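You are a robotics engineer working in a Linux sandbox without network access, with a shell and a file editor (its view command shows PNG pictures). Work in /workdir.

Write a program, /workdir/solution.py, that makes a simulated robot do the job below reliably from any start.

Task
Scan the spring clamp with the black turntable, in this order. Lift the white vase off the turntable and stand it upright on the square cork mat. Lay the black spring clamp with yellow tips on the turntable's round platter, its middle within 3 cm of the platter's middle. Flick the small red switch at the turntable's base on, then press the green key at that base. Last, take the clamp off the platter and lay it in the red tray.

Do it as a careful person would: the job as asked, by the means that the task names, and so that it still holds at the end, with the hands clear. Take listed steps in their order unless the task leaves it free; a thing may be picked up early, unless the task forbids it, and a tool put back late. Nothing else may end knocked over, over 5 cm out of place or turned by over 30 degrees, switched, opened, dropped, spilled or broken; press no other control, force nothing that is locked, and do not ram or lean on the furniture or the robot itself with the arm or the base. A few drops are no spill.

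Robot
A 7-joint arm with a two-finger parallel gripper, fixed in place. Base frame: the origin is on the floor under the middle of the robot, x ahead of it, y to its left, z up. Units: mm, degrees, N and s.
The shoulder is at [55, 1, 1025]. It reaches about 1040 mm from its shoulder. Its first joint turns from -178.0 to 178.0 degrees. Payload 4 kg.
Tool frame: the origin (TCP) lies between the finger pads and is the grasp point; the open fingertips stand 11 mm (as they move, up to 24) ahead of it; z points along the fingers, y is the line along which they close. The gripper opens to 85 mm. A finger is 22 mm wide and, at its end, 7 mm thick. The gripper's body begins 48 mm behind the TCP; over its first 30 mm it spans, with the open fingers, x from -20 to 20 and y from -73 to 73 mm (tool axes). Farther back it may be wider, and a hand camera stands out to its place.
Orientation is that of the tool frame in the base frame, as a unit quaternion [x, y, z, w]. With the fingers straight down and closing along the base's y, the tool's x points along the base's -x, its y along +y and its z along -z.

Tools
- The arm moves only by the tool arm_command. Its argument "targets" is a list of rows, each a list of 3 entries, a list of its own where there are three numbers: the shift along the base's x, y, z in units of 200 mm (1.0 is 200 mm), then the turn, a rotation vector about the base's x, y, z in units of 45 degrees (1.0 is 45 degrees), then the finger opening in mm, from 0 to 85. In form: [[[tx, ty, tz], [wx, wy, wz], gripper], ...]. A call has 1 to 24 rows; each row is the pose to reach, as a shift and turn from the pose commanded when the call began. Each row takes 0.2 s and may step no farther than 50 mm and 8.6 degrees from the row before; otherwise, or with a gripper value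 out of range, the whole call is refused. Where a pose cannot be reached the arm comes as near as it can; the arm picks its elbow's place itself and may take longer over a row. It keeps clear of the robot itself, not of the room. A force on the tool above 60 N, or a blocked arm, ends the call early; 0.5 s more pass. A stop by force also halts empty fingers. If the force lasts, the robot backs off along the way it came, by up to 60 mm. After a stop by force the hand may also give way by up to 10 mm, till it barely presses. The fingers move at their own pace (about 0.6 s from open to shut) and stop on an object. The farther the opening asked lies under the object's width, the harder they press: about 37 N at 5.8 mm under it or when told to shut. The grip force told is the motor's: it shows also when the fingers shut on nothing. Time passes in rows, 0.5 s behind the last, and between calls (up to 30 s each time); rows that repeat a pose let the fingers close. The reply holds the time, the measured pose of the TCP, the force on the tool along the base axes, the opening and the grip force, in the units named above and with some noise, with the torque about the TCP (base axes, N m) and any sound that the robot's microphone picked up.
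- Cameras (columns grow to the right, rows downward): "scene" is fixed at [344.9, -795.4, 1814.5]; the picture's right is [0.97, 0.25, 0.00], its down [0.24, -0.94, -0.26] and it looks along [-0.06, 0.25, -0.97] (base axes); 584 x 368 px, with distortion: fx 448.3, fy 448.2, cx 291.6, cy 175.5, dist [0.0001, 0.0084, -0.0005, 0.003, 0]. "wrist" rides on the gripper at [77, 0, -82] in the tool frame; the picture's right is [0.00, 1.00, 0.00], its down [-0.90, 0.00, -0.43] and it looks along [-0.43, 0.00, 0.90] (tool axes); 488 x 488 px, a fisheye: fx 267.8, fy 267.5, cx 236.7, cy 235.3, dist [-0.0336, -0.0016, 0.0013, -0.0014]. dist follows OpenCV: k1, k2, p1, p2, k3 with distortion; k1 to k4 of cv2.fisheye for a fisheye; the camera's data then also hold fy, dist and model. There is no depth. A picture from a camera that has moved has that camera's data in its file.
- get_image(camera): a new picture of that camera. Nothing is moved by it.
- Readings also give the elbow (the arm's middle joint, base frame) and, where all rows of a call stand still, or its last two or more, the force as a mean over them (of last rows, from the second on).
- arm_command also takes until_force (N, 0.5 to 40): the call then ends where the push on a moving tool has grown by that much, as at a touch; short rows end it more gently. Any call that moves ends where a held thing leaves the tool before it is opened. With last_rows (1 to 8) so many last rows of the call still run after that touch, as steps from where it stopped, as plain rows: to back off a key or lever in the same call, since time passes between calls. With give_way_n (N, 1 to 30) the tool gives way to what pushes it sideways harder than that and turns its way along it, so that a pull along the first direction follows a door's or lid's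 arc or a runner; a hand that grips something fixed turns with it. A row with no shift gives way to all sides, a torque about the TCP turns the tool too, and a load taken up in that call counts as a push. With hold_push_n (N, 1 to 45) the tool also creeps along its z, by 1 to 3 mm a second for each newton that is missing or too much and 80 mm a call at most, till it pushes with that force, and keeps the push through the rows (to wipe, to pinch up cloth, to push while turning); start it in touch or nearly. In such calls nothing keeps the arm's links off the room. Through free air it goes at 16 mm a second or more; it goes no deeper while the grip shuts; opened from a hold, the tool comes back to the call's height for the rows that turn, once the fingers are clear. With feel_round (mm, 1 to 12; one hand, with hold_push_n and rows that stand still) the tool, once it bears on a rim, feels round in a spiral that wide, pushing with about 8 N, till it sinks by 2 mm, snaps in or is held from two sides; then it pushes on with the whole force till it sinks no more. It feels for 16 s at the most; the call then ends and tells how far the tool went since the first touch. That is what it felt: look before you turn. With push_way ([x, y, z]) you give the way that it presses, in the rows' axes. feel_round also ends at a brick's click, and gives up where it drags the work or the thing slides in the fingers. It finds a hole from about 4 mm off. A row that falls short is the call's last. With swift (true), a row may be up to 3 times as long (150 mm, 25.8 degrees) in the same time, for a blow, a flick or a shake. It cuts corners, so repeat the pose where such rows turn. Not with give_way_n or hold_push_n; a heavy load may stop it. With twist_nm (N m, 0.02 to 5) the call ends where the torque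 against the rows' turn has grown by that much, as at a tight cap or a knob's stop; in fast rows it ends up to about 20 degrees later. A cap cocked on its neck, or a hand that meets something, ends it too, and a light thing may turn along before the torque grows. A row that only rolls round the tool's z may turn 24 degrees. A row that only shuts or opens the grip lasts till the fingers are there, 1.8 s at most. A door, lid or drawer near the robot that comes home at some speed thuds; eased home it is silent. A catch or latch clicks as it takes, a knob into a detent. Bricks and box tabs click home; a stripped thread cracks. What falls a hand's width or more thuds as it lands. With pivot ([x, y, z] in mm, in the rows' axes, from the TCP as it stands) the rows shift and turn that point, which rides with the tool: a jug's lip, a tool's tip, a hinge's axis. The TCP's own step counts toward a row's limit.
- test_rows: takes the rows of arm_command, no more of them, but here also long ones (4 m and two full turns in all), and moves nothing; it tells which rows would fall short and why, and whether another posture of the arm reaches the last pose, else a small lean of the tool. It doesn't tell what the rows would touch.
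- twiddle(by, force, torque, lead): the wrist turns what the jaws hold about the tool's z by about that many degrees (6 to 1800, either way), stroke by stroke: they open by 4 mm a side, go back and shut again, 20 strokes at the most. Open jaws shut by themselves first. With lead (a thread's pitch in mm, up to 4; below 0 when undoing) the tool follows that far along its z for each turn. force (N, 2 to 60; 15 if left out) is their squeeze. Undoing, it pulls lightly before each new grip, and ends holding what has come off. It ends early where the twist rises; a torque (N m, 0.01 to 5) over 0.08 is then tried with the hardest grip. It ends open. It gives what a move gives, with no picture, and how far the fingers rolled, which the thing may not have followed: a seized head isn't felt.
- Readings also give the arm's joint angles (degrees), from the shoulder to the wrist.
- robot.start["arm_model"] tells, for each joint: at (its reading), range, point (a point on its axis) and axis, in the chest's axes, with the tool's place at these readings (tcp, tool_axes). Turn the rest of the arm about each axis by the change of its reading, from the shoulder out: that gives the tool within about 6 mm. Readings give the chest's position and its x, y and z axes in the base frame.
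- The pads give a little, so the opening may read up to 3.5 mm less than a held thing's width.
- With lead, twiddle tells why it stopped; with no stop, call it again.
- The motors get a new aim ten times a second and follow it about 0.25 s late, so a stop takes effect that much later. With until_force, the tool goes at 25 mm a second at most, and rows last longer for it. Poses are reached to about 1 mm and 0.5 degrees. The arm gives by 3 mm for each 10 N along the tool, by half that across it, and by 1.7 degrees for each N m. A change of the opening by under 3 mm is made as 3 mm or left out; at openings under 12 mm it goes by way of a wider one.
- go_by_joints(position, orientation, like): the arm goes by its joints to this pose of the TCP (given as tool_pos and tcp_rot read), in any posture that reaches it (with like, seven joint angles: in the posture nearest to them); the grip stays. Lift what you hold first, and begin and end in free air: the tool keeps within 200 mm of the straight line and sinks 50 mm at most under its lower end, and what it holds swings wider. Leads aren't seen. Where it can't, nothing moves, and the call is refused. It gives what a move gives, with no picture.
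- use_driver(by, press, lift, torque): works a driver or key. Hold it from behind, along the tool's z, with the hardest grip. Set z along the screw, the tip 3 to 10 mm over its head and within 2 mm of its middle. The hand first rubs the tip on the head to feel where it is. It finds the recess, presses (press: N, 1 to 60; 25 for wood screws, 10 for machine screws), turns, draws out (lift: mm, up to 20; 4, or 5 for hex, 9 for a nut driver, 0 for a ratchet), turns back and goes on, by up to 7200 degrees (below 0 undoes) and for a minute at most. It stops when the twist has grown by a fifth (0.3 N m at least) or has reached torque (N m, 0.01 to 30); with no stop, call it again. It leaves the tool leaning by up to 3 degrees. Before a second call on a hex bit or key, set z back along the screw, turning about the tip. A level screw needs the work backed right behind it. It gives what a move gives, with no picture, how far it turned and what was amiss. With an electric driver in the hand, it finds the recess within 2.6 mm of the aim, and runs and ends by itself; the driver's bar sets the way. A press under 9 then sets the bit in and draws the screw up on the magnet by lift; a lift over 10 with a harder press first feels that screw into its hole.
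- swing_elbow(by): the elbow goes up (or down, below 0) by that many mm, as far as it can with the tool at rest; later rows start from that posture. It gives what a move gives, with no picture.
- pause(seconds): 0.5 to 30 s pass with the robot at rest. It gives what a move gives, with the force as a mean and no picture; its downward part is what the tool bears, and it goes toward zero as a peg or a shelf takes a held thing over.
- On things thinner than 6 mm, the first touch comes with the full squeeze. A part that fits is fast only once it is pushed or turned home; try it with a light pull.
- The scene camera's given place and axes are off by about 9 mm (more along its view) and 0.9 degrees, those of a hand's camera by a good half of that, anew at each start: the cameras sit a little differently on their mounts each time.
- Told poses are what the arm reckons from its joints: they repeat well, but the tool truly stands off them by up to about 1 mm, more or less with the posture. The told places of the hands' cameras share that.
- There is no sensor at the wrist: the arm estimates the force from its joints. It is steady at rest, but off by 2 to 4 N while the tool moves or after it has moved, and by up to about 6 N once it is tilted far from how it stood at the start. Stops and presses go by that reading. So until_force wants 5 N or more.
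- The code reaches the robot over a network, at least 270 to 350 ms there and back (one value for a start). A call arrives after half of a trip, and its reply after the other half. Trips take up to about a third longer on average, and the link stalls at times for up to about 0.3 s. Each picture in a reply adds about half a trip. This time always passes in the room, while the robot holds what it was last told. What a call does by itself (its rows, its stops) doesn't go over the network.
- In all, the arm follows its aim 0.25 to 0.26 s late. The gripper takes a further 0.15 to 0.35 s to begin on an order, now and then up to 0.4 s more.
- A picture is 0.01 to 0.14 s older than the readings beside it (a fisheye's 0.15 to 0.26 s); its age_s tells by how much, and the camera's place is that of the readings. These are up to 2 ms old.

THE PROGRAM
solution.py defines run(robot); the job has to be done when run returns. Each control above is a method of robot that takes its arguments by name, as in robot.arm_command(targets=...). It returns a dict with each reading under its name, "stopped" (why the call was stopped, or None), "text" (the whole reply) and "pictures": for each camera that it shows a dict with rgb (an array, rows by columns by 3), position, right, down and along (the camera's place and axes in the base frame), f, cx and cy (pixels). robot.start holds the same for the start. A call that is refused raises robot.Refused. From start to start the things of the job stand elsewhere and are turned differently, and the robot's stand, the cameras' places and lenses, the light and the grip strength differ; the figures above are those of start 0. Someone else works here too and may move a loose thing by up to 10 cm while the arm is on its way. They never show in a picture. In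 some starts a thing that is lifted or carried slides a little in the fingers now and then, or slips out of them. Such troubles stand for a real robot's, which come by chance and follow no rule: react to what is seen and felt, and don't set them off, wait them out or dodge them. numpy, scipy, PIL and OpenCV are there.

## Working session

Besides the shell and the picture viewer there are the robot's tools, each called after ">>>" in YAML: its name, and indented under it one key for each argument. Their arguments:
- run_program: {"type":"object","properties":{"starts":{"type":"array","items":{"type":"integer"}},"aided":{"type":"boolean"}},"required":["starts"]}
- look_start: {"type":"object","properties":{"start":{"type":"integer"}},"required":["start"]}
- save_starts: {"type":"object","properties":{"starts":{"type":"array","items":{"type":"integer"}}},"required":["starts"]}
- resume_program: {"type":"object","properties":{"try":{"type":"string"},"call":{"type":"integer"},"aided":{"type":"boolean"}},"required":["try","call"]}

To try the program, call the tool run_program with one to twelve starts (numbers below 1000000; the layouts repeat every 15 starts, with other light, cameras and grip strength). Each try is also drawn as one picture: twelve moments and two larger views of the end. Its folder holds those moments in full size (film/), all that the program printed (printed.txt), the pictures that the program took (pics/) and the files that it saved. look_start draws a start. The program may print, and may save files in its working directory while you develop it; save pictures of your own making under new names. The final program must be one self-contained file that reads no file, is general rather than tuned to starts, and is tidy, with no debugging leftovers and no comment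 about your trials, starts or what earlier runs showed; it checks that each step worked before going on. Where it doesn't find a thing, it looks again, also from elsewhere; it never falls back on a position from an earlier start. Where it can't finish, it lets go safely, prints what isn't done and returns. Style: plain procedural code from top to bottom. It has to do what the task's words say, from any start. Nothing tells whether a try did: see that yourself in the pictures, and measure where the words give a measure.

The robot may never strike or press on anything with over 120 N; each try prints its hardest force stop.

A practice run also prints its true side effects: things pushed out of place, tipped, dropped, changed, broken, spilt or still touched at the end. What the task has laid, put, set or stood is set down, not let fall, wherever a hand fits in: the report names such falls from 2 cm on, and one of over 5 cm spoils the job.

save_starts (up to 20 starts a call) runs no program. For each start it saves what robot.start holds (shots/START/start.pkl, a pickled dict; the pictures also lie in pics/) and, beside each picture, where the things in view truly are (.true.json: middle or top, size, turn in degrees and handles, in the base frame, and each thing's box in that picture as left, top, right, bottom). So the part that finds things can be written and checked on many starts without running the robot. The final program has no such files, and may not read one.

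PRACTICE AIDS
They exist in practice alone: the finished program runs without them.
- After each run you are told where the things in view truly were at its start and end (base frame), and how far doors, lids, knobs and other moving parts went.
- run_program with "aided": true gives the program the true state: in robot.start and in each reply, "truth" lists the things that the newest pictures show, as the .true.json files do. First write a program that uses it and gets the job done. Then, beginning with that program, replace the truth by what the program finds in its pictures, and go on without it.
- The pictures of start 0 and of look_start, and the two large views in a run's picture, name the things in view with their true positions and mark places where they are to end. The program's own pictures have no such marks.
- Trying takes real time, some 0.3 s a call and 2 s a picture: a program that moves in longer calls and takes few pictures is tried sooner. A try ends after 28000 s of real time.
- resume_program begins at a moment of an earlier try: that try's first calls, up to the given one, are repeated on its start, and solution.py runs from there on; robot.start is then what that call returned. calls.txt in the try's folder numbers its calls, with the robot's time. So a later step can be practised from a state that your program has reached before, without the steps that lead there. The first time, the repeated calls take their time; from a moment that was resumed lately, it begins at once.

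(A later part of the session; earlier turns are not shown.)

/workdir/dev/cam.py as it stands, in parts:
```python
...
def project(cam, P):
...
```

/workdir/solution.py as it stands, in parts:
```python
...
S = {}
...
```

```bash
cd /workdir; cat > dev/p0_head.py <<'E'
"""Scan a spring clamp on a turntable: vase to the mat, clamp to the platter, switch on,
key pressed, clamp to the tray.  Lengths are in mm, angles in degrees, forces in N."""
import itertools

import cv2
import numpy as np
from scipy.optimize import least_squares
from scipy.spatial.transform import Rotation

UP = np.array([0.0, 0.0, 1.0])

# The robot.
FULL_OPEN = 85.0
WRIST_TO_TCP = 309.5
REACH = (300.0, 718.0)                      # comfortable span from shoulder to wrist
CAMERA_IN_TOOL = np.array([77.0, 0.0, -82.0])
CAMERA_LEAN = 25.5

# The things.  Each has its origin in the middle of its underside.  The turntable's x runs
# from its controls to its back, the clamp's toward its jaws, the tray's along its length.
BENCH_HEIGHT_GUESS = 720.0
HOUSING = (120.0, 110.0, 55.0)              # half length, half width, height
PLATTER_RADIUS, PLATTER_TOP = 95.0, 67.0
SWITCH_PIVOT = np.array([-120.0, 88.0, 27.0])
KEY_FACE = np.array([-130.0, -85.0, 28.0])
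MAT = (50.0, 50.0, 10.0)
TRAY = (90.0, 70.0, 35.0)
TRAY_WALL = 3.0
VASE_PROFILE = np.array([[0, 20], [12, 27], [35, 34], [58, 28], [82, 14], [100, 20]], float)
CLAMP_ARM = np.array([[62, 9], [50, 17], [30, 21], [10, 21], [-10, 23], [-35, 30], [-68, 38]], float)
CLAMP_PIVOT, CLAMP_HEIGHT = 10.0, 24.0

arm = {}        # the robot, its last reading, the opening asked for and what it holds
world = {}      # the bench's height and the pose (position, rotation) of each thing


class Trouble(Exception):
    """A step cannot be finished."""


# ---------------------------------------------------------------- geometry

def heading(angle):
    return np.array([np.cos(np.radians(angle)), np.sin(np.radians(angle)), 0.0])


def bearing(vector):
    return np.degrees(np.arctan2(vector[1], vector[0]))


def wrap(angle):
    return (angle + 180.0) % 360.0 - 180.0


def turn(axis, angle):
    return Rotation.from_rotvec(np.radians(angle) * np.asarray(axis, float)).as_matrix()


def flat_pose(x, y, z, yaw):
    return np.array([x, y, z], float), turn(UP, yaw)


def yaw_of(pose):
    return bearing(pose[1][:, 0])


def placed(pose, points):
    return np.asarray(points) @ pose[1].T + pose[0]


def local(pose, points):
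    return (np.asarray(points) - pose[0]) @ pose[1]


def compose(a, b):
    return placed(a, b[0]), a[1] @ b[1]


def inverse(pose):
    return -pose[0] @ pose[1], pose[1].T


def shifted(pose, shift):
    return pose[0] + shift, pose[1]


def tool_rotation(azimuth, tilt, spin=0.0):
    """Fingers down and tilted toward the azimuth; with no spin the camera is on top."""
    return turn(UP, azimuth) @ turn([0, -1, 0], tilt) @ turn([1, 0, 0], 180) @ turn(UP, spin)


def box_corners(low, high):
    return np.array(list(itertools.product(*zip(low, high))), float)


def ring(radius, z, count=24):
    return np.array([radius * heading(a) + z * UP for a in np.arange(count) * 360.0 / count])


def outline(half_x, half_y, z, spacing=8.0):
    corners = np.array([[1, 1], [-1, 1], [-1, -1], [1, -1], [1, 1]]) * [half_x, half_y]
    edges = [np.linspace(a, b, int(np.linalg.norm(b - a) / spacing), endpoint=False)
             for a, b in zip(corners, corners[1:])]
    return np.insert(np.vstack(edges), 2, z, axis=1)


def surface_points(name):
    """Points on a thing, in its own frame, for keeping clear of it."""
    if name == "vase":
        heights = np.linspace(0, 100, 11)
        radii = np.interp(heights, [0, 35, 100], [20, 34, 20])
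        return np.vstack([ring(r, z, 16) for z, r in zip(heights, radii)] + [ring(8, 100, 4)])
    if name == "clamp":
        x = np.linspace(-76, 76, 20)
        y = np.interp(x, [-76, -28, -10, 45, 76], [47, 41, 30, 26, 8])
        return np.vstack([np.c_[x, side * y, np.full(20, z)]
                          for side in (-1, 1) for z in (3, CLAMP_HEIGHT)])
    if name == "mat":
        return np.vstack([outline(r, r, MAT[2]) for r in (10, 30, MAT[0])])
    if name == "tray":
        return np.vstack([outline(TRAY[0] - inset, TRAY[1] - inset, z) for inset, z in
                          ((0, TRAY[2]), (TRAY_WALL, TRAY[2]), (TRAY_WALL, 22), (TRAY_WALL, 10))])
    return np.vstack([outline(*HOUSING), outline(HOUSING[0], HOUSING[1], 35)]
                     + [ring(r, PLATTER_TOP, int(r / 2)) for r in (15, 35, 55, 75, PLATTER_RADIUS)])


SURFACE = {name: surface_points(name) for name in ("turntable", "vase", "mat", "clamp", "tray")}


def fingertip_lead(opening):
    """How far the fingertips stand ahead of the TCP; they swing forward as they shut."""
    return 24.0 - 57.0 * (0.9947 - np.sqrt(1.0 - (opening / 114.0 - 0.103) ** 2))


def hand_boxes(opening):
    """Boxes (low corner, high corner) round the hand, in the tool frame."""
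    tip, half = fingertip_lead(opening), opening / 2
    span = 60 + 13 * opening / FULL_OPEN
    boxes = [([-20, -span, -90], [20, span, -48]), ([-42, -48, -330], [42, 48, -78]),
             ([40, -25, -130], [100, 25, -70])]
    for low, high in (([-11, half, tip - 37], [11, half + 7, tip]),
                      ([-14, half, -48], [14, half + 22, tip - 35])):
        boxes += [(low, high), ([low[0], -high[1], low[2]], [high[0], -low[1], high[2]])]
    return np.array(boxes, float)


def obstacles(*ignored):
    return np.vstack([placed(world[name], SURFACE[name]) for name in SURFACE
                      if name in world and name not in ignored] or [np.zeros((1, 3))])


def hand_clearance(pose, opening, points):
    boxes = hand_boxes(opening)
    points = local(pose, points)[:, None]
    gaps = np.maximum(np.maximum(boxes[:, 0] - points, points - boxes[:, 1]), 0)
    return np.sqrt((gaps ** 2).sum(axis=2).min())


def lowest_point(pose, opening):
    boxes = hand_boxes(opening)
    return pose[0][2] + np.minimum(boxes[:, 0] * pose[1][2], boxes[:, 1] * pose[1][2]).sum(axis=1).min()


def radial(point):
    return bearing(point - arm["shoulder"])


def wrist_twist(pose):
    """Roughly the last joint's angle: how far the camera's side is turned from straight out."""
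    outward = heading(radial(pose[0]))
    swing = Rotation.align_vectors([-UP], [pose[1][:, 2]])[0]
    return wrap(bearing(swing.apply(pose[1][:, 0])) - bearing(outward))


def strain(pose):
    """Zero for a pose that the arm reaches with ease, 100 and more where it does not reach it."""
    span = np.linalg.norm(pose[0] - WRIST_TO_TCP * pose[1][:, 2] - arm["shoulder"])
    beyond = max(REACH[0] - span, span - REACH[1], abs(wrist_twist(pose)) - 125)
    return 100.0 + beyond if beyond > 0 else max(beyond + 30, 0) / 6 + abs(wrist_twist(pose)) / 40

E
cat > dev/p2_move.py <<'E'

# ---------------------------------------------------------------- moving

def remember(reading):
    arm["reading"] = reading
    return reading


def tool_pose():
    reading = arm["reading"]
    return np.array(reading["tool_pos"], float), Rotation.from_quat(reading["tcp_rot"]).as_matrix()


def felt_force():
    return np.array(arm["reading"].get("mean force", arm["reading"]["wrist_force"]), float)


def follow(poses, **guards):
    """Go through the poses, one to a row.  False if the arm was stopped on the way."""
    base = tool_pose()
    for first in range(0, len(poses), 24):
        rows = [[((position - base[0]) / 200).tolist(),
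                 (Rotation.from_matrix(rotation @ base[1].T).as_rotvec(degrees=True) / 45).tolist(),
                 float(arm["opening"])] for position, rotation in poses[first:first + 24]]
        reading = remember(arm["robot"].arm_command(targets=rows, **guards))
        arm["clicks"] += "click" in str(reading.get("heard"))
        if reading["stopped"]:
            return False
        base = poses[first:first + 24][-1]
    return True


def straight(start, end, step):
    swing = Rotation.from_matrix(end[1] @ start[1].T).as_rotvec()
    count = int(max(np.linalg.norm(end[0] - start[0]) / step, np.degrees(np.linalg.norm(swing)) / 7)) + 1
    return [(start[0] + s * (end[0] - start[0]), Rotation.from_rotvec(s * swing).as_matrix() @ start[1])
            for s in np.arange(1, count + 1) / count]


def move(pose, step=20.0, rest=1, **guards):
    return follow(straight(tool_pose(), pose, step) + [pose] * rest, **guards)


def set_opening(opening):
    arm["opening"] = opening
    follow([tool_pose()] * 5)
    return arm["reading"]["width"]


def sweep(start, end, step):
    """Poses along an arc round the robot, with the wrist turning the way that keeps it off its limit."""
    def described(pose):
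        offset = pose[0] - arm["shoulder"]
        twist = wrist_twist(pose)
        lean = Rotation.from_matrix(turn(UP, -bearing(offset)) @ pose[1]
                                    @ tool_rotation(twist, 0).T).as_rotvec()
        return np.r_[np.hypot(*offset[:2]), bearing(offset), offset[2], twist, lean]

    def pose_at(values):
        position = arm["shoulder"] + values[0] * heading(values[1]) + values[2] * UP
        return position, (turn(UP, values[1]) @ Rotation.from_rotvec(values[4:]).as_matrix()
                          @ tool_rotation(values[3], 0))

    a, b = described(start), described(end)
    probes = [pose_at(a + s * (b - a)) for s in np.linspace(0, 1, 11)]
    rows = max(max(np.linalg.norm(q[0] - p[0]) / step,
                   np.degrees(Rotation.from_matrix(q[1] @ p[1].T).magnitude()) / 7.5)
               for p, q in zip(probes, probes[1:]))
    count = int(10 * rows) + 1
    return [pose_at(a + s * (b - a)) for s in np.arange(1, count + 1) / count]


def room_at(pose, points):
    """The gap between the hand, with what it holds, and the other things."""
    room = min(hand_clearance(pose, arm["opening"], points),
               lowest_point(pose, arm["opening"]) - world["bench"])
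    if arm["held"]:
        name, grip = arm["held"]
        load = placed(compose(pose, grip), SURFACE[name])
        middle = load.mean(axis=0)
        radius = np.linalg.norm((load - middle)[:, :2], axis=1).max()
        beneath = points[np.linalg.norm((points - middle)[:, :2], axis=1) < radius + 25, 2]
        room = min(room, load[:, 2].min() - beneath.max(initial=world["bench"]))
    return room


def travel(goal):
    """Go to a pose in free air, rising as far as it takes to pass over the things on the way."""
    start = tool_pose()
    step = 25.0 if arm["held"] else 45.0
    points = obstacles(arm["held"][0]) if arm["held"] else obstacles()
    wanted = min(20.0 if arm["held"] else 30.0, room_at(start, points) - 1, room_at(goal, points) - 1)
    lowest = min(start[0][2], goal[0][2])
    for height in lowest + np.arange(0, 260, 10):
        above = [shifted(pose, max(height - pose[0][2], 0) * UP) for pose in (start, goal)]
        across = sweep(*above, step)
        if all(room_at(pose, points) >= wanted for pose in across):
            break
    path = straight(start, above[0], 20) + across + straight(above[1], goal, 20) + [goal]
    if not follow(path):
        return False
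    return np.linalg.norm(tool_pose()[0] - goal[0]) < 3 or (move(goal) and np.linalg.norm(tool_pose()[0] - goal[0]) < 5)


def viewpoint(target, distance, azimuth=0.0, slant=10.0):
    """A pose from which the hand's camera sees the target clear of the fingers.

    The azimuth counts from straight out and the slant from straight down; the pose departs
    from both as little as the arm's reach and the things nearby allow."""
    points = obstacles(arm["held"][0]) if arm["held"] else obstacles()
    options = []
    for swing, lean in itertools.product(range(-90, 91, 15), range(-10, 41, 5)):
        direction = radial(target) + azimuth + swing
        sight = tool_rotation(direction, slant + lean)[:, 2]
        rotation = tool_rotation(direction, slant + lean + CAMERA_LEAN - 10)
        pose = target - distance * sight - rotation @ CAMERA_IN_TOOL, rotation
        options.append((strain(pose) + abs(swing) / 10 + abs(lean) / 4, pose))
    options.sort(key=lambda option: option[0])
    for cost, pose in options:
        if cost < 100 and room_at(pose, points) > 20:
            return pose
    return viewpoint(target, distance + 40, azimuth, slant) if distance < 500 else options[0][1]

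E
cat > dev/p3_aided.py <<'E'

# ---------------------------------------------------------------- aided looks
import pickle
DUMP = []
NAMES = dict(vase='plaster vase model', mat='cork box liner', clamp='spring clamp', tray='reject tray', turntable='scanner platter')
def from_truth(T, name):
    for t in T:
        if t['name'] == NAMES[name]:
            if name == 'turntable':
                return world.get(name) or flat_pose(t['top'][0], t['top'][1], 720, t['yaw'] + 90)
            c = np.array(t['centre']); z = t['foot_top_z'][0]
            if name == 'clamp':
                c = c - 21 * heading(t['yaw'] + 90); z = t['centre'][2] - 12
            if t['tilt'] > 10: print('TILTED', t)
            return flat_pose(c[0], c[1], z, t['yaw'])
def snap(camera, tag):
    r = arm['robot'].get_image(camera=camera)
    DUMP.append(dict(tag=tag, cam=r['pictures'][camera], truth=r['truth'], tool=tool_pose(), width=arm['reading']['width'], held=arm['held'], reading={k: v for k, v in arm['reading'].items() if k not in ('pictures', 'truth')}))
    pickle.dump(DUMP, open('dump.pkl', 'wb'))
    return r['truth']
def glance(name):
    T = snap('wrist', name)
    p = from_truth(T, name)
    for n in NAMES:
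        q = from_truth(T, n)
        if q is not None and n in world and not (arm['held'] and arm['held'][0] == n):
            d = np.linalg.norm(q[0] - world[n][0])
            if d > 6: print('MOVED', n, world[n][0].round(), '->', q[0].round(), round(yaw_of(world[n])), round(yaw_of(q)), 'tool', tool_pose()[0], 't', arm['reading']['time'])
            if n != name: world[n] = q
    if arm['held']:
        n, g = arm['held']; q = from_truth(T, n)
        if q is not None:
            e = q[0] - compose(tool_pose(), g)[0]
            if np.linalg.norm(e) > 4: print('SLID', n, e.round(1), arm['reading']['width'], [t['tilt'] for t in T if t['name'] == NAMES[n]], 't', arm['reading']['time'])
    if p is not None: world[name] = p
    return p
def locate(name):
    travel(viewpoint(world[name][0] + (50 if name == 'vase' else 10) * UP, 240))
    p = glance(name)
    if p is None:
        p = from_truth(snap('scene', name), name)
    if p is None: raise Trouble('lost ' + name)
    world[name] = p
    return p
def survey():
    world['bench'] = 720.
    for n in NAMES:
        p = from_truth(arm['robot'].start['truth'], n)
        if p is not None: world[n] = p
    centre = world['turntable'][0] + PLATTER_TOP * UP
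    for az, sl, d in ((-50, 15, 300), (50, 15, 300), (0, 40, 290)):
        travel(viewpoint(centre, d, az, sl)); glance('turntable')
def switch_is_on():
    return [t['now'] for t in snap('wrist', 'switch') if 'switch' in t['name']][0] > 40
E
cat > dev/p4_job.py <<'E'

# ---------------------------------------------------------------- planning the grasps

APPROACH = 90.0
RELEASE_GAP = 14.0


def backed_off(pose, distance):
    return shifted(pose, -distance * pose[1][:, 2])


def crowding(pose, opening, points, distances=(0, 30, 60, APPROACH)):
    """A cost for the hand's nearness to other things as it comes in along its fingers."""
    room = min(hand_clearance(backed_off(pose, d), opening, points) for d in distances)
    return 100.0 if room < 2 else max(25 - room, 0) ** 2 / 20


def cheapest(options, extra_cost):
    """The best of (cost, choice) pairs, adding the costly extra term only where it can matter."""
    best = np.inf, None
    for cost, choice in sorted(options, key=lambda option: option[0]):
        if cost >= min(best[0], 100):
            break
        cost += extra_cost(choice)
        if cost < best[0]:
            best = cost, choice
    return best


def vase_spot():
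    """The mat's middle, or a little aside of it where the hand will need room for the clamp."""
    spot = world["mat"][0] + MAT[2] * UP
    if "clamp" in world:
        away = (spot - world["clamp"][0]) * [1, 1, 0]
        distance = np.linalg.norm(away)
        spot = spot + away / distance * np.clip(140 - distance, 0, 15)
    return spot


def plan_vase_placing(grip):
    spot, points = vase_spot(), obstacles("vase", "mat")
    options = []
    for yaw in range(0, 360, 10):
        pose = compose(flat_pose(*spot, yaw), inverse(grip))
        options.append((max(strain(pose), strain(shifted(pose, 60 * UP))), pose))
    return cheapest(options, lambda pose: crowding(pose, FULL_OPEN, points))


def plan_platter_placing(grip):
    spot = world["turntable"][0] + PLATTER_TOP * UP
    points = obstacles("clamp", "turntable")
    options = []
    for yaw in range(0, 360, 10):
        pose = compose(flat_pose(*spot, yaw), inverse(grip))
        options.append((max(strain(pose), strain(shifted(pose, 30 * UP))) + abs(wrap(yaw - radial(spot))) / 30, pose))
    return cheapest(options, lambda pose: crowding(pose, 75, points))


def plan_tray_placing(grip):
    """Along the tray and flat, or turned and leaning as little as the arm's reach demands."""
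    tray = world["tray"]
    points = obstacles("clamp")
    across = heading(radial(tray[0]) - 90)
    options = []
    for end, skew, lean in itertools.product((0, 180), range(-20, 21, 5), range(0, 25, 2)):
        rotation = turn(across, lean) @ turn(UP, yaw_of(tray) + end + skew)
        load = SURFACE["clamp"] @ rotation.T @ tray[1]
        low, high = load.min(axis=0), load.max(axis=0)
        room = np.min(np.array(TRAY[:2]) - TRAY_WALL - (high - low)[:2] / 2)
        spot = placed(tray, [*(-(low + high)[:2] / 2), TRAY_WALL + 3 - low[2]])
        pose = compose((spot, rotation), inverse(grip))
        if room > 4:
            cost = max(strain(pose), strain(shifted(pose, 45 * UP)))
            options.append((cost + 1.5 * lean + abs(skew) / 10 + 2 * max(10 - room, 0), pose))
    return cheapest(options, lambda pose: crowding(pose, 75, points) / 3)


def vase_grasps():
    """Poses with the pads on the vase's shoulder, above its centre of mass."""
    foot = world["vase"][0]
    for swing, tilt in itertools.product(range(-75, 76, 15), (35, 40, 45, 50)):
        rotation = tool_rotation(radial(foot) + swing, tilt)
        pad_corner = rotation @ [-11, 0, fingertip_lead(62)]
        position = foot + 48 * UP - 4 * heading(radial(foot) + swing) - pad_corner
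        yield abs(swing) / 30 + abs(tilt - 45) / 5, (position, rotation)


def clamp_grasps():
    """Poses with the pads on both sides of the clamp's hinge, where squeezing does not open it."""
    clamp = world["clamp"]
    for end, tilt in itertools.product((0, 180), range(0, 46, 5)):
        rotation = tool_rotation(end, tilt)
        pad_corner = rotation @ [-11, 0, fingertip_lead(54)]
        reach_ahead = np.interp(tilt, [0, 20, 30, 45], [11, 9, 5, 0])
        corner = [CLAMP_PIVOT, 0, 2] - reach_ahead * heading(end)
        yield abs(tilt - 25) / 8 + end / 90, compose(clamp, (corner - pad_corner, rotation))


GRASP_OPENING = {"vase": FULL_OPEN, "clamp": 78.0}
HELD_WIDTH = {"vase": (36, 72), "clamp": (45, 68)}


def plan_grasp(name, plan_placing):
    """The grasp that is easiest both to take and to set down again."""
    points = obstacles(name, "turntable") if world[name][0][2] > world["bench"] + 50 else obstacles(name)
    options = [(cost + max(strain(pose), strain(shifted(pose, 40 * UP))), pose)
               for cost, pose in (vase_grasps() if name == "vase" else clamp_grasps())]
    cost, pose = cheapest(options, lambda pose: crowding(pose, GRASP_OPENING[name], points)
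                          + min(plan_placing(compose(inverse(pose), world[name]))[0], 60))
    if cost >= 100:
        raise Trouble(f"the hand finds no way to grasp the {name}")
    return pose


# ---------------------------------------------------------------- picking and placing

def difference(name, a, b):
    """How far a thing's edge lies from where it was."""
    shift = np.linalg.norm(a[0] - b[0])
    if name == "vase":
        return shift + 60 * np.linalg.norm(a[1][:, 2] - b[1][:, 2])
    period = {"mat": 90, "tray": 180}.get(name, 360)
    return shift + abs((yaw_of(a) - yaw_of(b) + period / 2) % period - period / 2)


def holding(name):
    return HELD_WIDTH[name][0] < arm["reading"]["width"] < HELD_WIDTH[name][1]


def pick(name, plan_placing):
    """Grasp and lift a thing, looking again at each stage of the approach."""
    set_opening(GRASP_OPENING[name])
    grasp = plan_grasp(name, plan_placing)
    grip = compose(inverse(grasp), world[name])
    print('grasp', name, grasp[0].round(), 'tilt', round(np.degrees(np.arccos(-grasp[1][2, 2]))), 'twist', round(wrist_twist(grasp)), 'room', round(hand_clearance(grasp, GRASP_OPENING[name], obstacles(name, 'turntable') if world[name][0][2] > 770 else obstacles(name))))
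    if not travel(backed_off(grasp, APPROACH)):
        return False
    for distance in (45, 0, None):
        expected = world[name]
        seen = glance(name)
        if seen is None or difference(name, seen, expected) > (6 if distance is None else 12):
            move(backed_off(grasp, APPROACH))
            return False
        if distance is not None:
            grasp = shifted(grasp, seen[0] - expected[0]) if name == "vase" else compose(seen, inverse(grip))
            if not move(backed_off(grasp, distance), 10, until_force=15):
                move(backed_off(grasp, APPROACH))
                return False
    set_opening(0)
    print('  width', arm['reading']['width'], arm['reading']['finger_force'])
    if holding(name):
        arm["held"] = name, compose(inverse(tool_pose()), world[name])
        if move(shifted(tool_pose(), 25 * UP), 8) and holding(name):
            return True
    let_go(name)
    return False


def let_go(name):
    """Open the fingers and draw them back the way they came."""
    if arm["held"]:
        world[name] = compose(tool_pose(), arm["held"][1])
    arm["held"] = None
    width = arm["reading"]["width"]
    set_opening(min(width + RELEASE_GAP, FULL_OPEN) if holding(name) and name == "clamp" else GRASP_OPENING[name])
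    move(backed_off(tool_pose(), APPROACH), 15)


def lower_until_touch(goal):
    """Lower the held thing till its support bears it.  False if it meets none."""
    for _ in range(4):
        before = felt_force()
        if move(shifted(goal, -12 * UP), 1.5, rest=0, until_force=9):
            return False
        print('  touch', (tool_pose()[0] - goal[0]).round(1), (felt_force() - before).round(1), arm['reading']['stopped'][:70])
        if not holding(arm["held"][0]):
            return False
        if tool_pose()[0][2] < goal[0][2] + 3 or felt_force()[2] - before[2] > 1.5:
            return True
    return True


def set_down(name, support, plan_placing):
    """Carry the held thing to its support, making sure to the last that this is still there."""
    hover = {"mat": 22, "turntable": 22, "tray": 55}[support]
    for _ in range(6):
        if support != "turntable":
            locate(support)
        if not holding(name):
            return False
        cost, goal = plan_placing(arm["held"][1])
        if cost >= 100:
            raise Trouble(f"the hand finds no way to set the {name} down on the {support}")
        print('place', name, goal[0].round(), 'cost', round(cost), 'twist', round(wrist_twist(goal)), 'lean', round(np.degrees(np.arccos(min(1, compose(goal, arm['held'][1])[1][2, 2])))))
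        expected = world[support]
        if not travel(shifted(goal, hover * UP)) or not holding(name):
            return False
        seen = glance(support)
        if seen is not None and difference(support, seen, expected) < 8:
            move(shifted(goal, 16 * UP), 8, until_force=9)
            return holding(name) and lower_until_touch(goal)
    raise Trouble(f"the {support} does not stay where it is seen")


def transfer(name, support, plan_placing, in_place):
    for _ in range(8):
        locate(name)
        if in_place():
            return
        if pick(name, plan_placing):
            ok = set_down(name, support, plan_placing)
            print('  set down', ok, arm['reading']['stopped'] and arm['reading']['stopped'][:90], arm['reading']['width'], arm['reading']['tool_pos'], arm['reading']['joint angles'], 't', arm['reading']['time'])
            let_go(name)
        else:
            print('  pick failed', arm['reading']['stopped'], 't', arm['reading']['time'])
    raise Trouble(f"the {name} would not stay on the {support}")


def vase_on_mat():
    foot = local(world["mat"], world["vase"][0])
    return world["vase"][1][2, 2] > 0.98 and np.abs(foot[:2]).max() < 25


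def clamp_on_platter():
    middle = local(world["turntable"], world["clamp"][0])
    return np.hypot(*middle[:2]) < 8 and middle[2] > HOUSING[2]


def clamp_in_tray():
    points = local(world["tray"], placed(world["clamp"], SURFACE["clamp"]))
    return np.all(np.abs(points[:, :2]) < np.array(TRAY[:2]) + 2)


# ---------------------------------------------------------------- the controls

def front_view():
    turntable = world["turntable"]
    target = placed(turntable, [-100, 20, 40])
    return viewpoint(target, 210, wrap(yaw_of(turntable) - radial(target)), 35)


def flick_switch():
    """Slip one fingertip under the lever, with the hand on its side, and lift till it snaps over."""
    set_opening(FULL_OPEN)
    for attempt in range(4):
        travel(front_view())
        glance("turntable")
        if switch_is_on():
            return
        turntable = world["turntable"]
        inward = turntable[1][:, 0]
        fingertip = placed(turntable, SWITCH_PIVOT + [-17, 0, -20.5])
        options = []
        for spin in (-90, 90):
            rotation = tool_rotation(yaw_of(turntable), 55, spin)
            edge = rotation @ [0, -np.sign(rotation[2, 1]) * FULL_OPEN / 2, fingertip_lead(FULL_OPEN)]
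            options.append((fingertip - edge, rotation))
        under = min(options, key=lambda pose: abs(wrist_twist(pose)))
        before = shifted(under, -16 * inward + 2 * UP)
        if travel(backed_off(before, 50)) and move(before, 10):
            glance("turntable")
            f0 = felt_force()
            move(under, 3, until_force=10)
            print('  under', (tool_pose()[0] - under[0]).round(1), (felt_force() - f0).round(1), arm['reading']['stopped'], arm['reading']['joint angles'])
            clicks = arm["clicks"]
            for lift in (6, 10, 14, 17, 20):
                move(shifted(under, lift * UP - 0.1 * lift * inward), 2)
                print('  lift', lift, (tool_pose()[0] - under[0]).round(1), (felt_force() - f0).round(1), arm['reading'].get('heard'))
                if arm["clicks"] > clicks:
                    break
            move(shifted(tool_pose(), -20 * inward - 2 * UP), 6)
        move(backed_off(before, 60))
    raise Trouble("the switch does not stay on")


def press_key():
    """Push the key straight in with the tips of the shut fingers till it has clicked and is home."""
    set_opening(0)
    turntable = world["turntable"]
    inward = turntable[1][:, 0]
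    rotation = tool_rotation(yaw_of(turntable), 50)
    touching = placed(turntable, KEY_FACE) - rotation @ [11, 0, fingertip_lead(0)], rotation
    before = shifted(touching, -8 * inward)
    travel(backed_off(before, 40))
    move(before, 10, rest=2)
    glance("turntable")
    clicks, f0 = arm["clicks"], felt_force()
    move(shifted(touching, 4 * inward), 2, rest=2)
    for _ in range(8):
        print('  key', (tool_pose()[0] - touching[0]) @ inward, (felt_force() - f0) @ inward, arm['reading'].get('heard'), arm['reading']['joint angles'])
        if (f0 - felt_force()) @ inward > 8:
            break
        move(shifted(tool_pose(), 1.5 * inward), 2, rest=2)
    move(shifted(before, -15 * inward), 8)
    move(backed_off(before, 60))


def run(robot):
    arm.update(robot=robot, reading=robot.start, opening=FULL_OPEN, held=None, clicks=0)
    arm["shoulder"] = np.array(robot.start["chest position"]) + [*robot.start["arm_model"]["point"][0][:2], 0]
    world.clear()
    try:
        survey()
        transfer("vase", "mat", plan_vase_placing, vase_on_mat)
        transfer("clamp", "turntable", plan_platter_placing, clamp_on_platter)
        flick_switch()
        press_key()
        transfer("clamp", "tray", plan_tray_placing, clamp_in_tray)
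        snap('scene', 'end')
    except Trouble as e:
        print('TROUBLE', e)
E
cat dev/p0_head.py dev/p2_move.py dev/p3_aided.py dev/p4_job.py > solution.py
cat > dev/fake.py <<'E'
"""Kinematic stand-in for the robot: catches crashes and bad rows before a real try."""
import sys,pickle,json,numpy as np,time,os
from scipy.spatial.transform import Rotation as Rot
sys.path.insert(0,'/workdir'); import solution as S
for s in map(int,sys.argv[1:]):
    d=pickle.load(open(f'/workdir/shots/{s}/start.pkl','rb')); T=json.load(open(f'/workdir/shots/{s}/pics/000_scene.true.json'))['things']
    S.arm.update(reading=d,opening=85,held=None,shoulder=np.array([60,0,1025.])); S.world.clear(); S.world['bench']=720.
    for n in S.NAMES: S.world[n]=S.from_truth(T,n)
    out=[]
    t0=time.time()
    for name,pl in (('vase',S.plan_vase_placing),('clamp',S.plan_platter_placing),('clamp',S.plan_tray_placing)):
        g=S.plan_grasp(name,pl); grip=S.compose(S.inverse(g),S.world[name]); c,goal=pl(grip)
        room=S.hand_clearance(g,S.GRASP_OPENING[name],S.obstacles(name,'turntable') if S.world[name][0][2]>770 else S.obstacles(name))
        S.world[name]=S.compose(goal,grip)
        out.append('tilt %2.0f tw %4.0f rm %3.0f>c %3.0f tw %4.0f ln %2.0f rm %3.0f'%(np.degrees(np.arccos(-g[1][2,2])),S.wrist_twist(g),room,c,S.wrist_twist(goal),np.degrees(np.arccos(min(1,S.world[name][1][2,2]))),S.hand_clearance(goal,75,S.obstacles(name,'turntable','mat'))))
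    print(s,' | '.join(out),round(time.time()-t0,1))
E
python3 dev/fake.py $(seq 0 14)
```

```text
0 tilt 45 tw    0 rm 167>c   0 tw    1 ln  0 rm  49 | tilt 30 tw  -20 rm  20>c   0 tw   -4 ln  0 rm 240 | tilt 45 tw   -4 rm 215>c  32 tw  -47 ln  6 rm   5 0.3
1 tilt 45 tw    0 rm 144>c   1 tw  -36 ln  0 rm  66 | tilt 25 tw  -47 rm  18>c   0 tw   -1 ln  0 rm 160 | tilt 25 tw   -1 rm 160>c   5 tw  -45 ln  0 rm  10 0.6
2 tilt 45 tw    0 rm 167>c   1 tw   54 ln  0 rm 110 | tilt 20 tw  -34 rm  19>c   0 tw   -3 ln  0 rm 185 | tilt 25 tw   -3 rm 182>c   4 tw  -28 ln  0 rm  10 0.6
3 tilt 45 tw    0 rm 181>c   0 tw  -14 ln  0 rm  80 | tilt 30 tw  -27 rm  41>c   1 tw   -2 ln  0 rm 190 | tilt 30 tw   -2 rm 190>c  50 tw  -72 ln 22 rm  16 0.3
4 tilt 45 tw    0 rm 144>c   1 tw  -40 ln  0 rm  75 | tilt 20 tw  -31 rm  18>c   0 tw    4 ln  0 rm 264 | tilt 25 tw    4 rm 249>c   4 tw   22 ln  0 rm  10 0.6
5 tilt 45 tw    0 rm 181>c   0 tw    0 ln  0 rm  94 | tilt 30 tw  -28 rm  57>c   1 tw   -3 ln  0 rm 131 | tilt 45 tw   -3 rm 127>c  37 tw   49 ln 10 rm   7 0.3
6 tilt 45 tw    0 rm 158>c   0 tw   -3 ln  0 rm  71 | tilt 10 tw  -24 rm  20>c   0 tw   -2 ln  0 rm 170 | tilt 30 tw   -2 rm 171>c   6 tw   54 ln  0 rm   9 0.6
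7 tilt 45 tw    0 rm 184>c   1 tw  -60 ln  0 rm  69 | tilt 25 tw  -26 rm   6>c   0 tw    4 ln  0 rm 188 | tilt 25 tw    4 rm 188>c   4 tw    6 ln  0 rm  10 0.7
8 tilt 45 tw    0 rm 136>c   0 tw   -5 ln  0 rm  60 | tilt 25 tw  -40 rm  70>c   0 tw   -1 ln  0 rm 129 | tilt 25 tw   -1 rm 128>c   5 tw   61 ln  0 rm  10 0.5
9 tilt 45 tw    0 rm 255>c   1 tw  -59 ln  0 rm  67 | tilt 25 tw  -32 rm  29>c   0 tw    2 ln  0 rm 261 | tilt 25 tw    2 rm 261>c   5 tw   62 ln  0 rm  10 0.6
10 tilt 45 tw    0 rm 215>c   1 tw   40 ln  0 rm  98 | tilt 25 tw  -13 rm  56>c   0 tw   -1 ln  0 rm 257 | tilt 10 tw   -1 rm 263>c   7 tw  -89 ln  0 rm  12 0.9
11 tilt 45 tw    0 rm 226>c   0 tw   -4 ln  0 rm  85 | tilt 25 tw  -18 rm  84>c   0 tw   -2 ln  0 rm 179 | tilt 45 tw   -2 rm 175>c  30 tw   51 ln  4 rm   4 0.4Traceback (most recent call last):
  File "/workdir/dev/fake.py", line 12, in <module>
    g=S.plan_grasp(name,pl); grip=S.compose(S.inverse(g),S.world[name]); c,goal=pl(grip)
  File "/workdir/solution.py", line 468, in plan_grasp
    raise Trouble(f"the hand finds no way to grasp the {name}")
solution.Trouble: the hand finds no way to grasp the clamp
```

```bash
cd /workdir; cat > /tmp/t.py <<'E'
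import sys,pickle,json,numpy as np
sys.path.insert(0,'/workdir'); import solution as S
for s in (12,7,14):
    d=pickle.load(open(f'/workdir/shots/{s}/start.pkl','rb')); T=json.load(open(f'/workdir/shots/{s}/pics/000_scene.true.json'))['things']
    S.arm.update(reading=d,opening=85,held=None,shoulder=np.array([60,0,1025.])); S.world.clear(); S.world['bench']=720.
    for n in S.NAMES: S.world[n]=S.from_truth(T,n)
    S.world['vase']=(S.vase_spot(),np.eye(3))
    print(s,S.local(S.world['clamp'],S.world['vase'][0]),S.local(S.world['clamp'],S.world['mat'][0]))
    for c,g in list(S.clamp_grasps())[:10:2]:
        print(round(c,1),round(S.strain(g)),{n:[round(S.hand_clearance(S.backed_off(g,k),78,S.placed(S.world[n],S.SURFACE[n]))) for k in (0,30,60)] for n in ('vase','mat','tray')})
E
python3 /tmp/t.py
cat > /tmp/t2.py <<'E'
import sys; sys.path.insert(0,'dev'); sys.path.insert(0,'.')
from cam import *
import solution as S
ims=[]
for f,w in (('runs/003_start4/pics/031_wrist.png',70),('runs/004_start4/pics/051_wrist.png',85),('runs/004_start4/pics/109_wrist.png',0)):
    c=load(f); im=(255*(c['rgb']/255.)**0.55).astype(np.uint8)
    c['position']=np.array([77,0,-82.]); c['right']=np.array([0,1,0.]); c['down']=np.array([-.9029,0,-.4298]); c['along']=np.array([-.4298,0,.9029])
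    for lo,hi in S.hand_boxes(w)[[0,3,4,5,6]]:
        P=S.box_corners(lo,hi)
        for i in range(8):
            for j in range(i):
                if bin(i^j).count('1')==1:
                    cv2.polylines(im,[project(c,np.linspace(P[i],P[j],8)).round().astype(np.int32)],False,(0,255,0),1)
    ims.append(im[200:])
cv2.imwrite('/tmp/a.png',np.hstack(ims)[:,:,::-1])
E
python3 /tmp/t2.py
```

```text
12 [ -30.01359906 -112.99837366   10.        ] [-26.1629509  -98.50104602   0.        ]
3.1 1 {'vase': [17, 24, 33], 'mat': [0, 29, 59], 'tray': [57, 81, 88]}
1.9 1 {'vase': [15, 19, 27], 'mat': [0, 28, 58], 'tray': [75, 87, 99]}
0.6 1 {'vase': [11, 17, 26], 'mat': [0, 27, 55], 'tray': [85, 93, 109]}
0.6 1 {'vase': [10, 17, 26], 'mat': [0, 24, 50], 'tray': [83, 97, 117]}
1.9 1 {'vase': [10, 18, 28], 'mat': [0, 20, 43], 'tray': [82, 101, 124]}
7 [ -20.3195842  -129.81956575   10.        ] [ -18. -115.    0.]
3.1 1 {'vase': [31, 37, 44], 'mat': [5, 29, 59], 'tray': [63, 91, 116]}
1.9 1 {'vase': [28, 35, 42], 'mat': [5, 30, 59], 'tray': [86, 114, 127]}
0.6 1 {'vase': [28, 35, 43], 'mat': [6, 29, 57], 'tray': [108, 123, 138]}
0.6 2 {'vase': [28, 35, 43], 'mat': [6, 27, 53], 'tray': [113, 127, 146]}
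1.9 109 {'vase': [28, 36, 46], 'mat': [6, 24, 48], 'tray': [112, 131, 153]}
14 [-99.50130741 -98.48598795  10.        ] [-98. -97.   0.]
3.1 0 {'vase': [61, 68, 76], 'mat': [39, 49, 71], 'tray': [57, 87, 97]}
1.9 0 {'vase': [48, 50, 56], 'mat': [39, 45, 65], 'tray': [77, 97, 108]}
0.6 0 {'vase': [37, 36, 36], 'mat': [35, 41, 60], 'tray': [95, 103, 119]}
0.6 0 {'vase': [26, 20, 20], 'mat': [31, 38, 55], 'tray': [93, 107, 126]}
1.9 0 {'vase': [14, 7, 7], 'mat': [26, 35, 48], 'tray': [92, 111, 134]}
```

View /tmp/a.png

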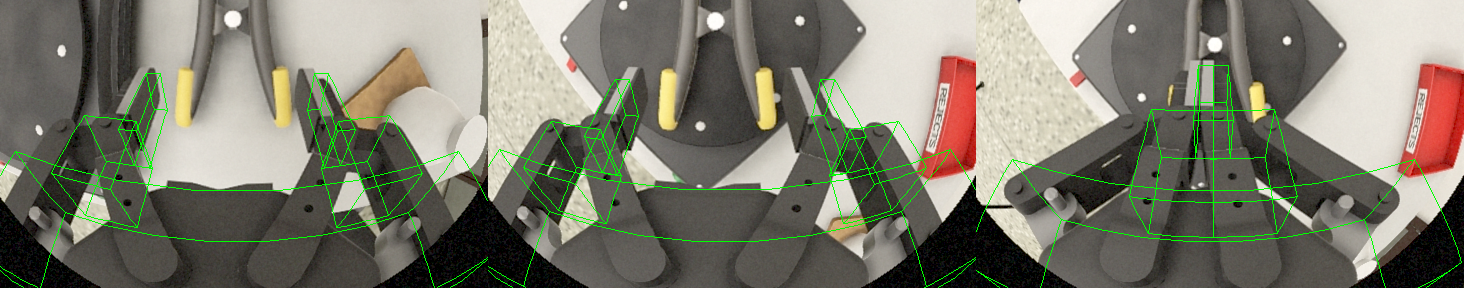

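```bash
cd /workdir; python3 - <<'E'
import re
def sub(f,a,b,n=1):
    s=open(f).read(); assert a in s,(f,a); open(f,'w').write(s.replace(a,b))
H='dev/p0_head.py';J='dev/p4_job.py'
sub(H,"[14, half + 22, tip - 35]","[14, half + 30, tip - 35]")
sub(H,"REACH = (300.0, 718.0) ","REACH = (300.0, 729.0) ")
sub(H,"max(beyond + 30, 0) / 6","max(beyond + 40, 0) / 6")
sub(J,"yield abs(swing) / 30 + abs(tilt - 45) / 5, (position, rotation)","yield abs(swing) / 30 + abs(tilt - 45) / 5, (position, rotation), FULL_OPEN")
sub(J,"for end, tilt in itertools.product((0, 180), range(0, 46, 5)):","for end, tilt, opening in itertools.product((0, 180), range(0, 46, 5), (78, 70, 65)):")
sub(J,"yield abs(tilt - 25) / 8 + end / 90, compose(clamp, (corner - pad_corner, rotation))","cost = abs(tilt - 25) / 8 + end / 90 + (78 - opening) ** 2 / 12\n        yield cost, compose(clamp, (corner - pad_corner, rotation)), opening")
sub(J,'''GRASP_OPENING = {"vase": FULL_OPEN, "clamp": 78.0}\n''','')
sub(J,'''40 * UP))), pose)
               for cost, pose in (vase_grasps() if name == "vase" else clamp_grasps())]
    cost, pose = cheapest(options, lambda pose: crowding(pose, GRASP_OPENING[name], points)
                          + min(plan_placing(compose(inverse(pose), world[name]))[0], 60))''','''40 * UP))), (pose, opening))
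               for cost, pose, opening in (vase_grasps() if name == "vase" else clamp_grasps())]
    cost, grasp = cheapest(options, lambda grasp: crowding(*grasp, points)
                           + min(plan_placing(compose(inverse(grasp[0]), world[name]))[0], 60))''')
sub(J,'''grasp the {name}")
    return pose''','''grasp the {name}")
    return grasp''')
sub(J,'''    set_opening(GRASP_OPENING[name])
    grasp = plan_grasp(name, plan_placing)
''','''    grasp, opening = plan_grasp(name, plan_placing)
    set_opening(opening)
''')
sub(J,"hand_clearance(grasp, GRASP_OPENING[name],","hand_clearance(grasp, opening,")
sub(J,'''    set_opening(min(width + RELEASE_GAP, FULL_OPEN) if holding(name) and name == "clamp" else GRASP_OPENING[name])''','''    set_opening(FULL_OPEN if name == "vase" else np.clip(width + RELEASE_GAP, 68, FULL_OPEN))''')
sub(J,"RELEASE_GAP = 14.0","RELEASE_GAP = 11.0")
sub(J,"return 100.0 if room < 2 else max(25 - room, 0) ** 2 / 20","return 100.0 if room < 2 else max(25 - room, 0) / 4 + max(10 - room, 0) ** 2 / 2")
sub(J,"crowding(pose, 75, points) / 3)","crowding(pose, 70, points))")
sub('dev/fake.py',"g=S.plan_grasp","g,op=S.plan_grasp")
sub('dev/fake.py',"S.GRASP_OPENING[name]","op")
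sub('dev/fake.py',"hand_clearance(goal,75","hand_clearance(goal,70")
sub('dev/fake.py',"out.append('tilt","out.append(str(int(op))+' tilt")
E
cat dev/p0_head.py dev/p2_move.py dev/p3_aided.py dev/p4_job.py > solution.py; python3 dev/fake.py 0 3 5 6 7 11 12 14 | cut -c50-
```

```text
m  50 | 78 tilt 30 tw  -20 rm  20>c   0 tw   -4 ln  0 rm 240 | 78 tilt 45 tw   -4 rm 215>c  34 tw  -53 ln  8 rm   9 1.1
m  87 | 78 tilt 30 tw  -27 rm  36>c   0 tw   -2 ln  0 rm 191 | 78 tilt 30 tw   -2 rm 190>c  51 tw  -72 ln 20 rm  11 0.7
m  95 | 78 tilt 30 tw  -28 rm  57>c   0 tw   -3 ln  0 rm 126 | 78 tilt 45 tw   -3 rm 120>c  36 tw   48 ln  8 rm   8 0.8
m  72 | 78 tilt 25 tw  -24 rm  16>c   0 tw   -2 ln  0 rm 167 | 78 tilt 25 tw   -2 rm 164>c  13 tw   49 ln  2 rm   8 1.4
m  80 | 70 tilt 25 tw  -26 rm   9>c   0 tw    4 ln  0 rm 189 | 78 tilt  5 tw    4 rm 193>c   5 tw    6 ln  0 rm   9 1.3
rm  85 | 78 tilt 25 tw  -18 rm  84>c   0 tw   -2 ln  0 rm 174 | 78 tilt 45 tw   -2 rm 168>c  33 tw   56 ln  6 rm   8 1.3Traceback (most recent call last):
  File "/workdir/dev/fake.py", line 12, in <module>
    g,op=S.plan_grasp(name,pl); grip=S.compose(S.inverse(g),S.world[name]); c,goal=pl(grip)
         ~~~~~~~~~~~~^^^^^^^^^
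  File "/workdir/solution.py", line 468, in plan_grasp
    raise Trouble(f"the hand finds no way to grasp the {name}")
solution.Trouble: the hand finds no way to grasp the clamp
```

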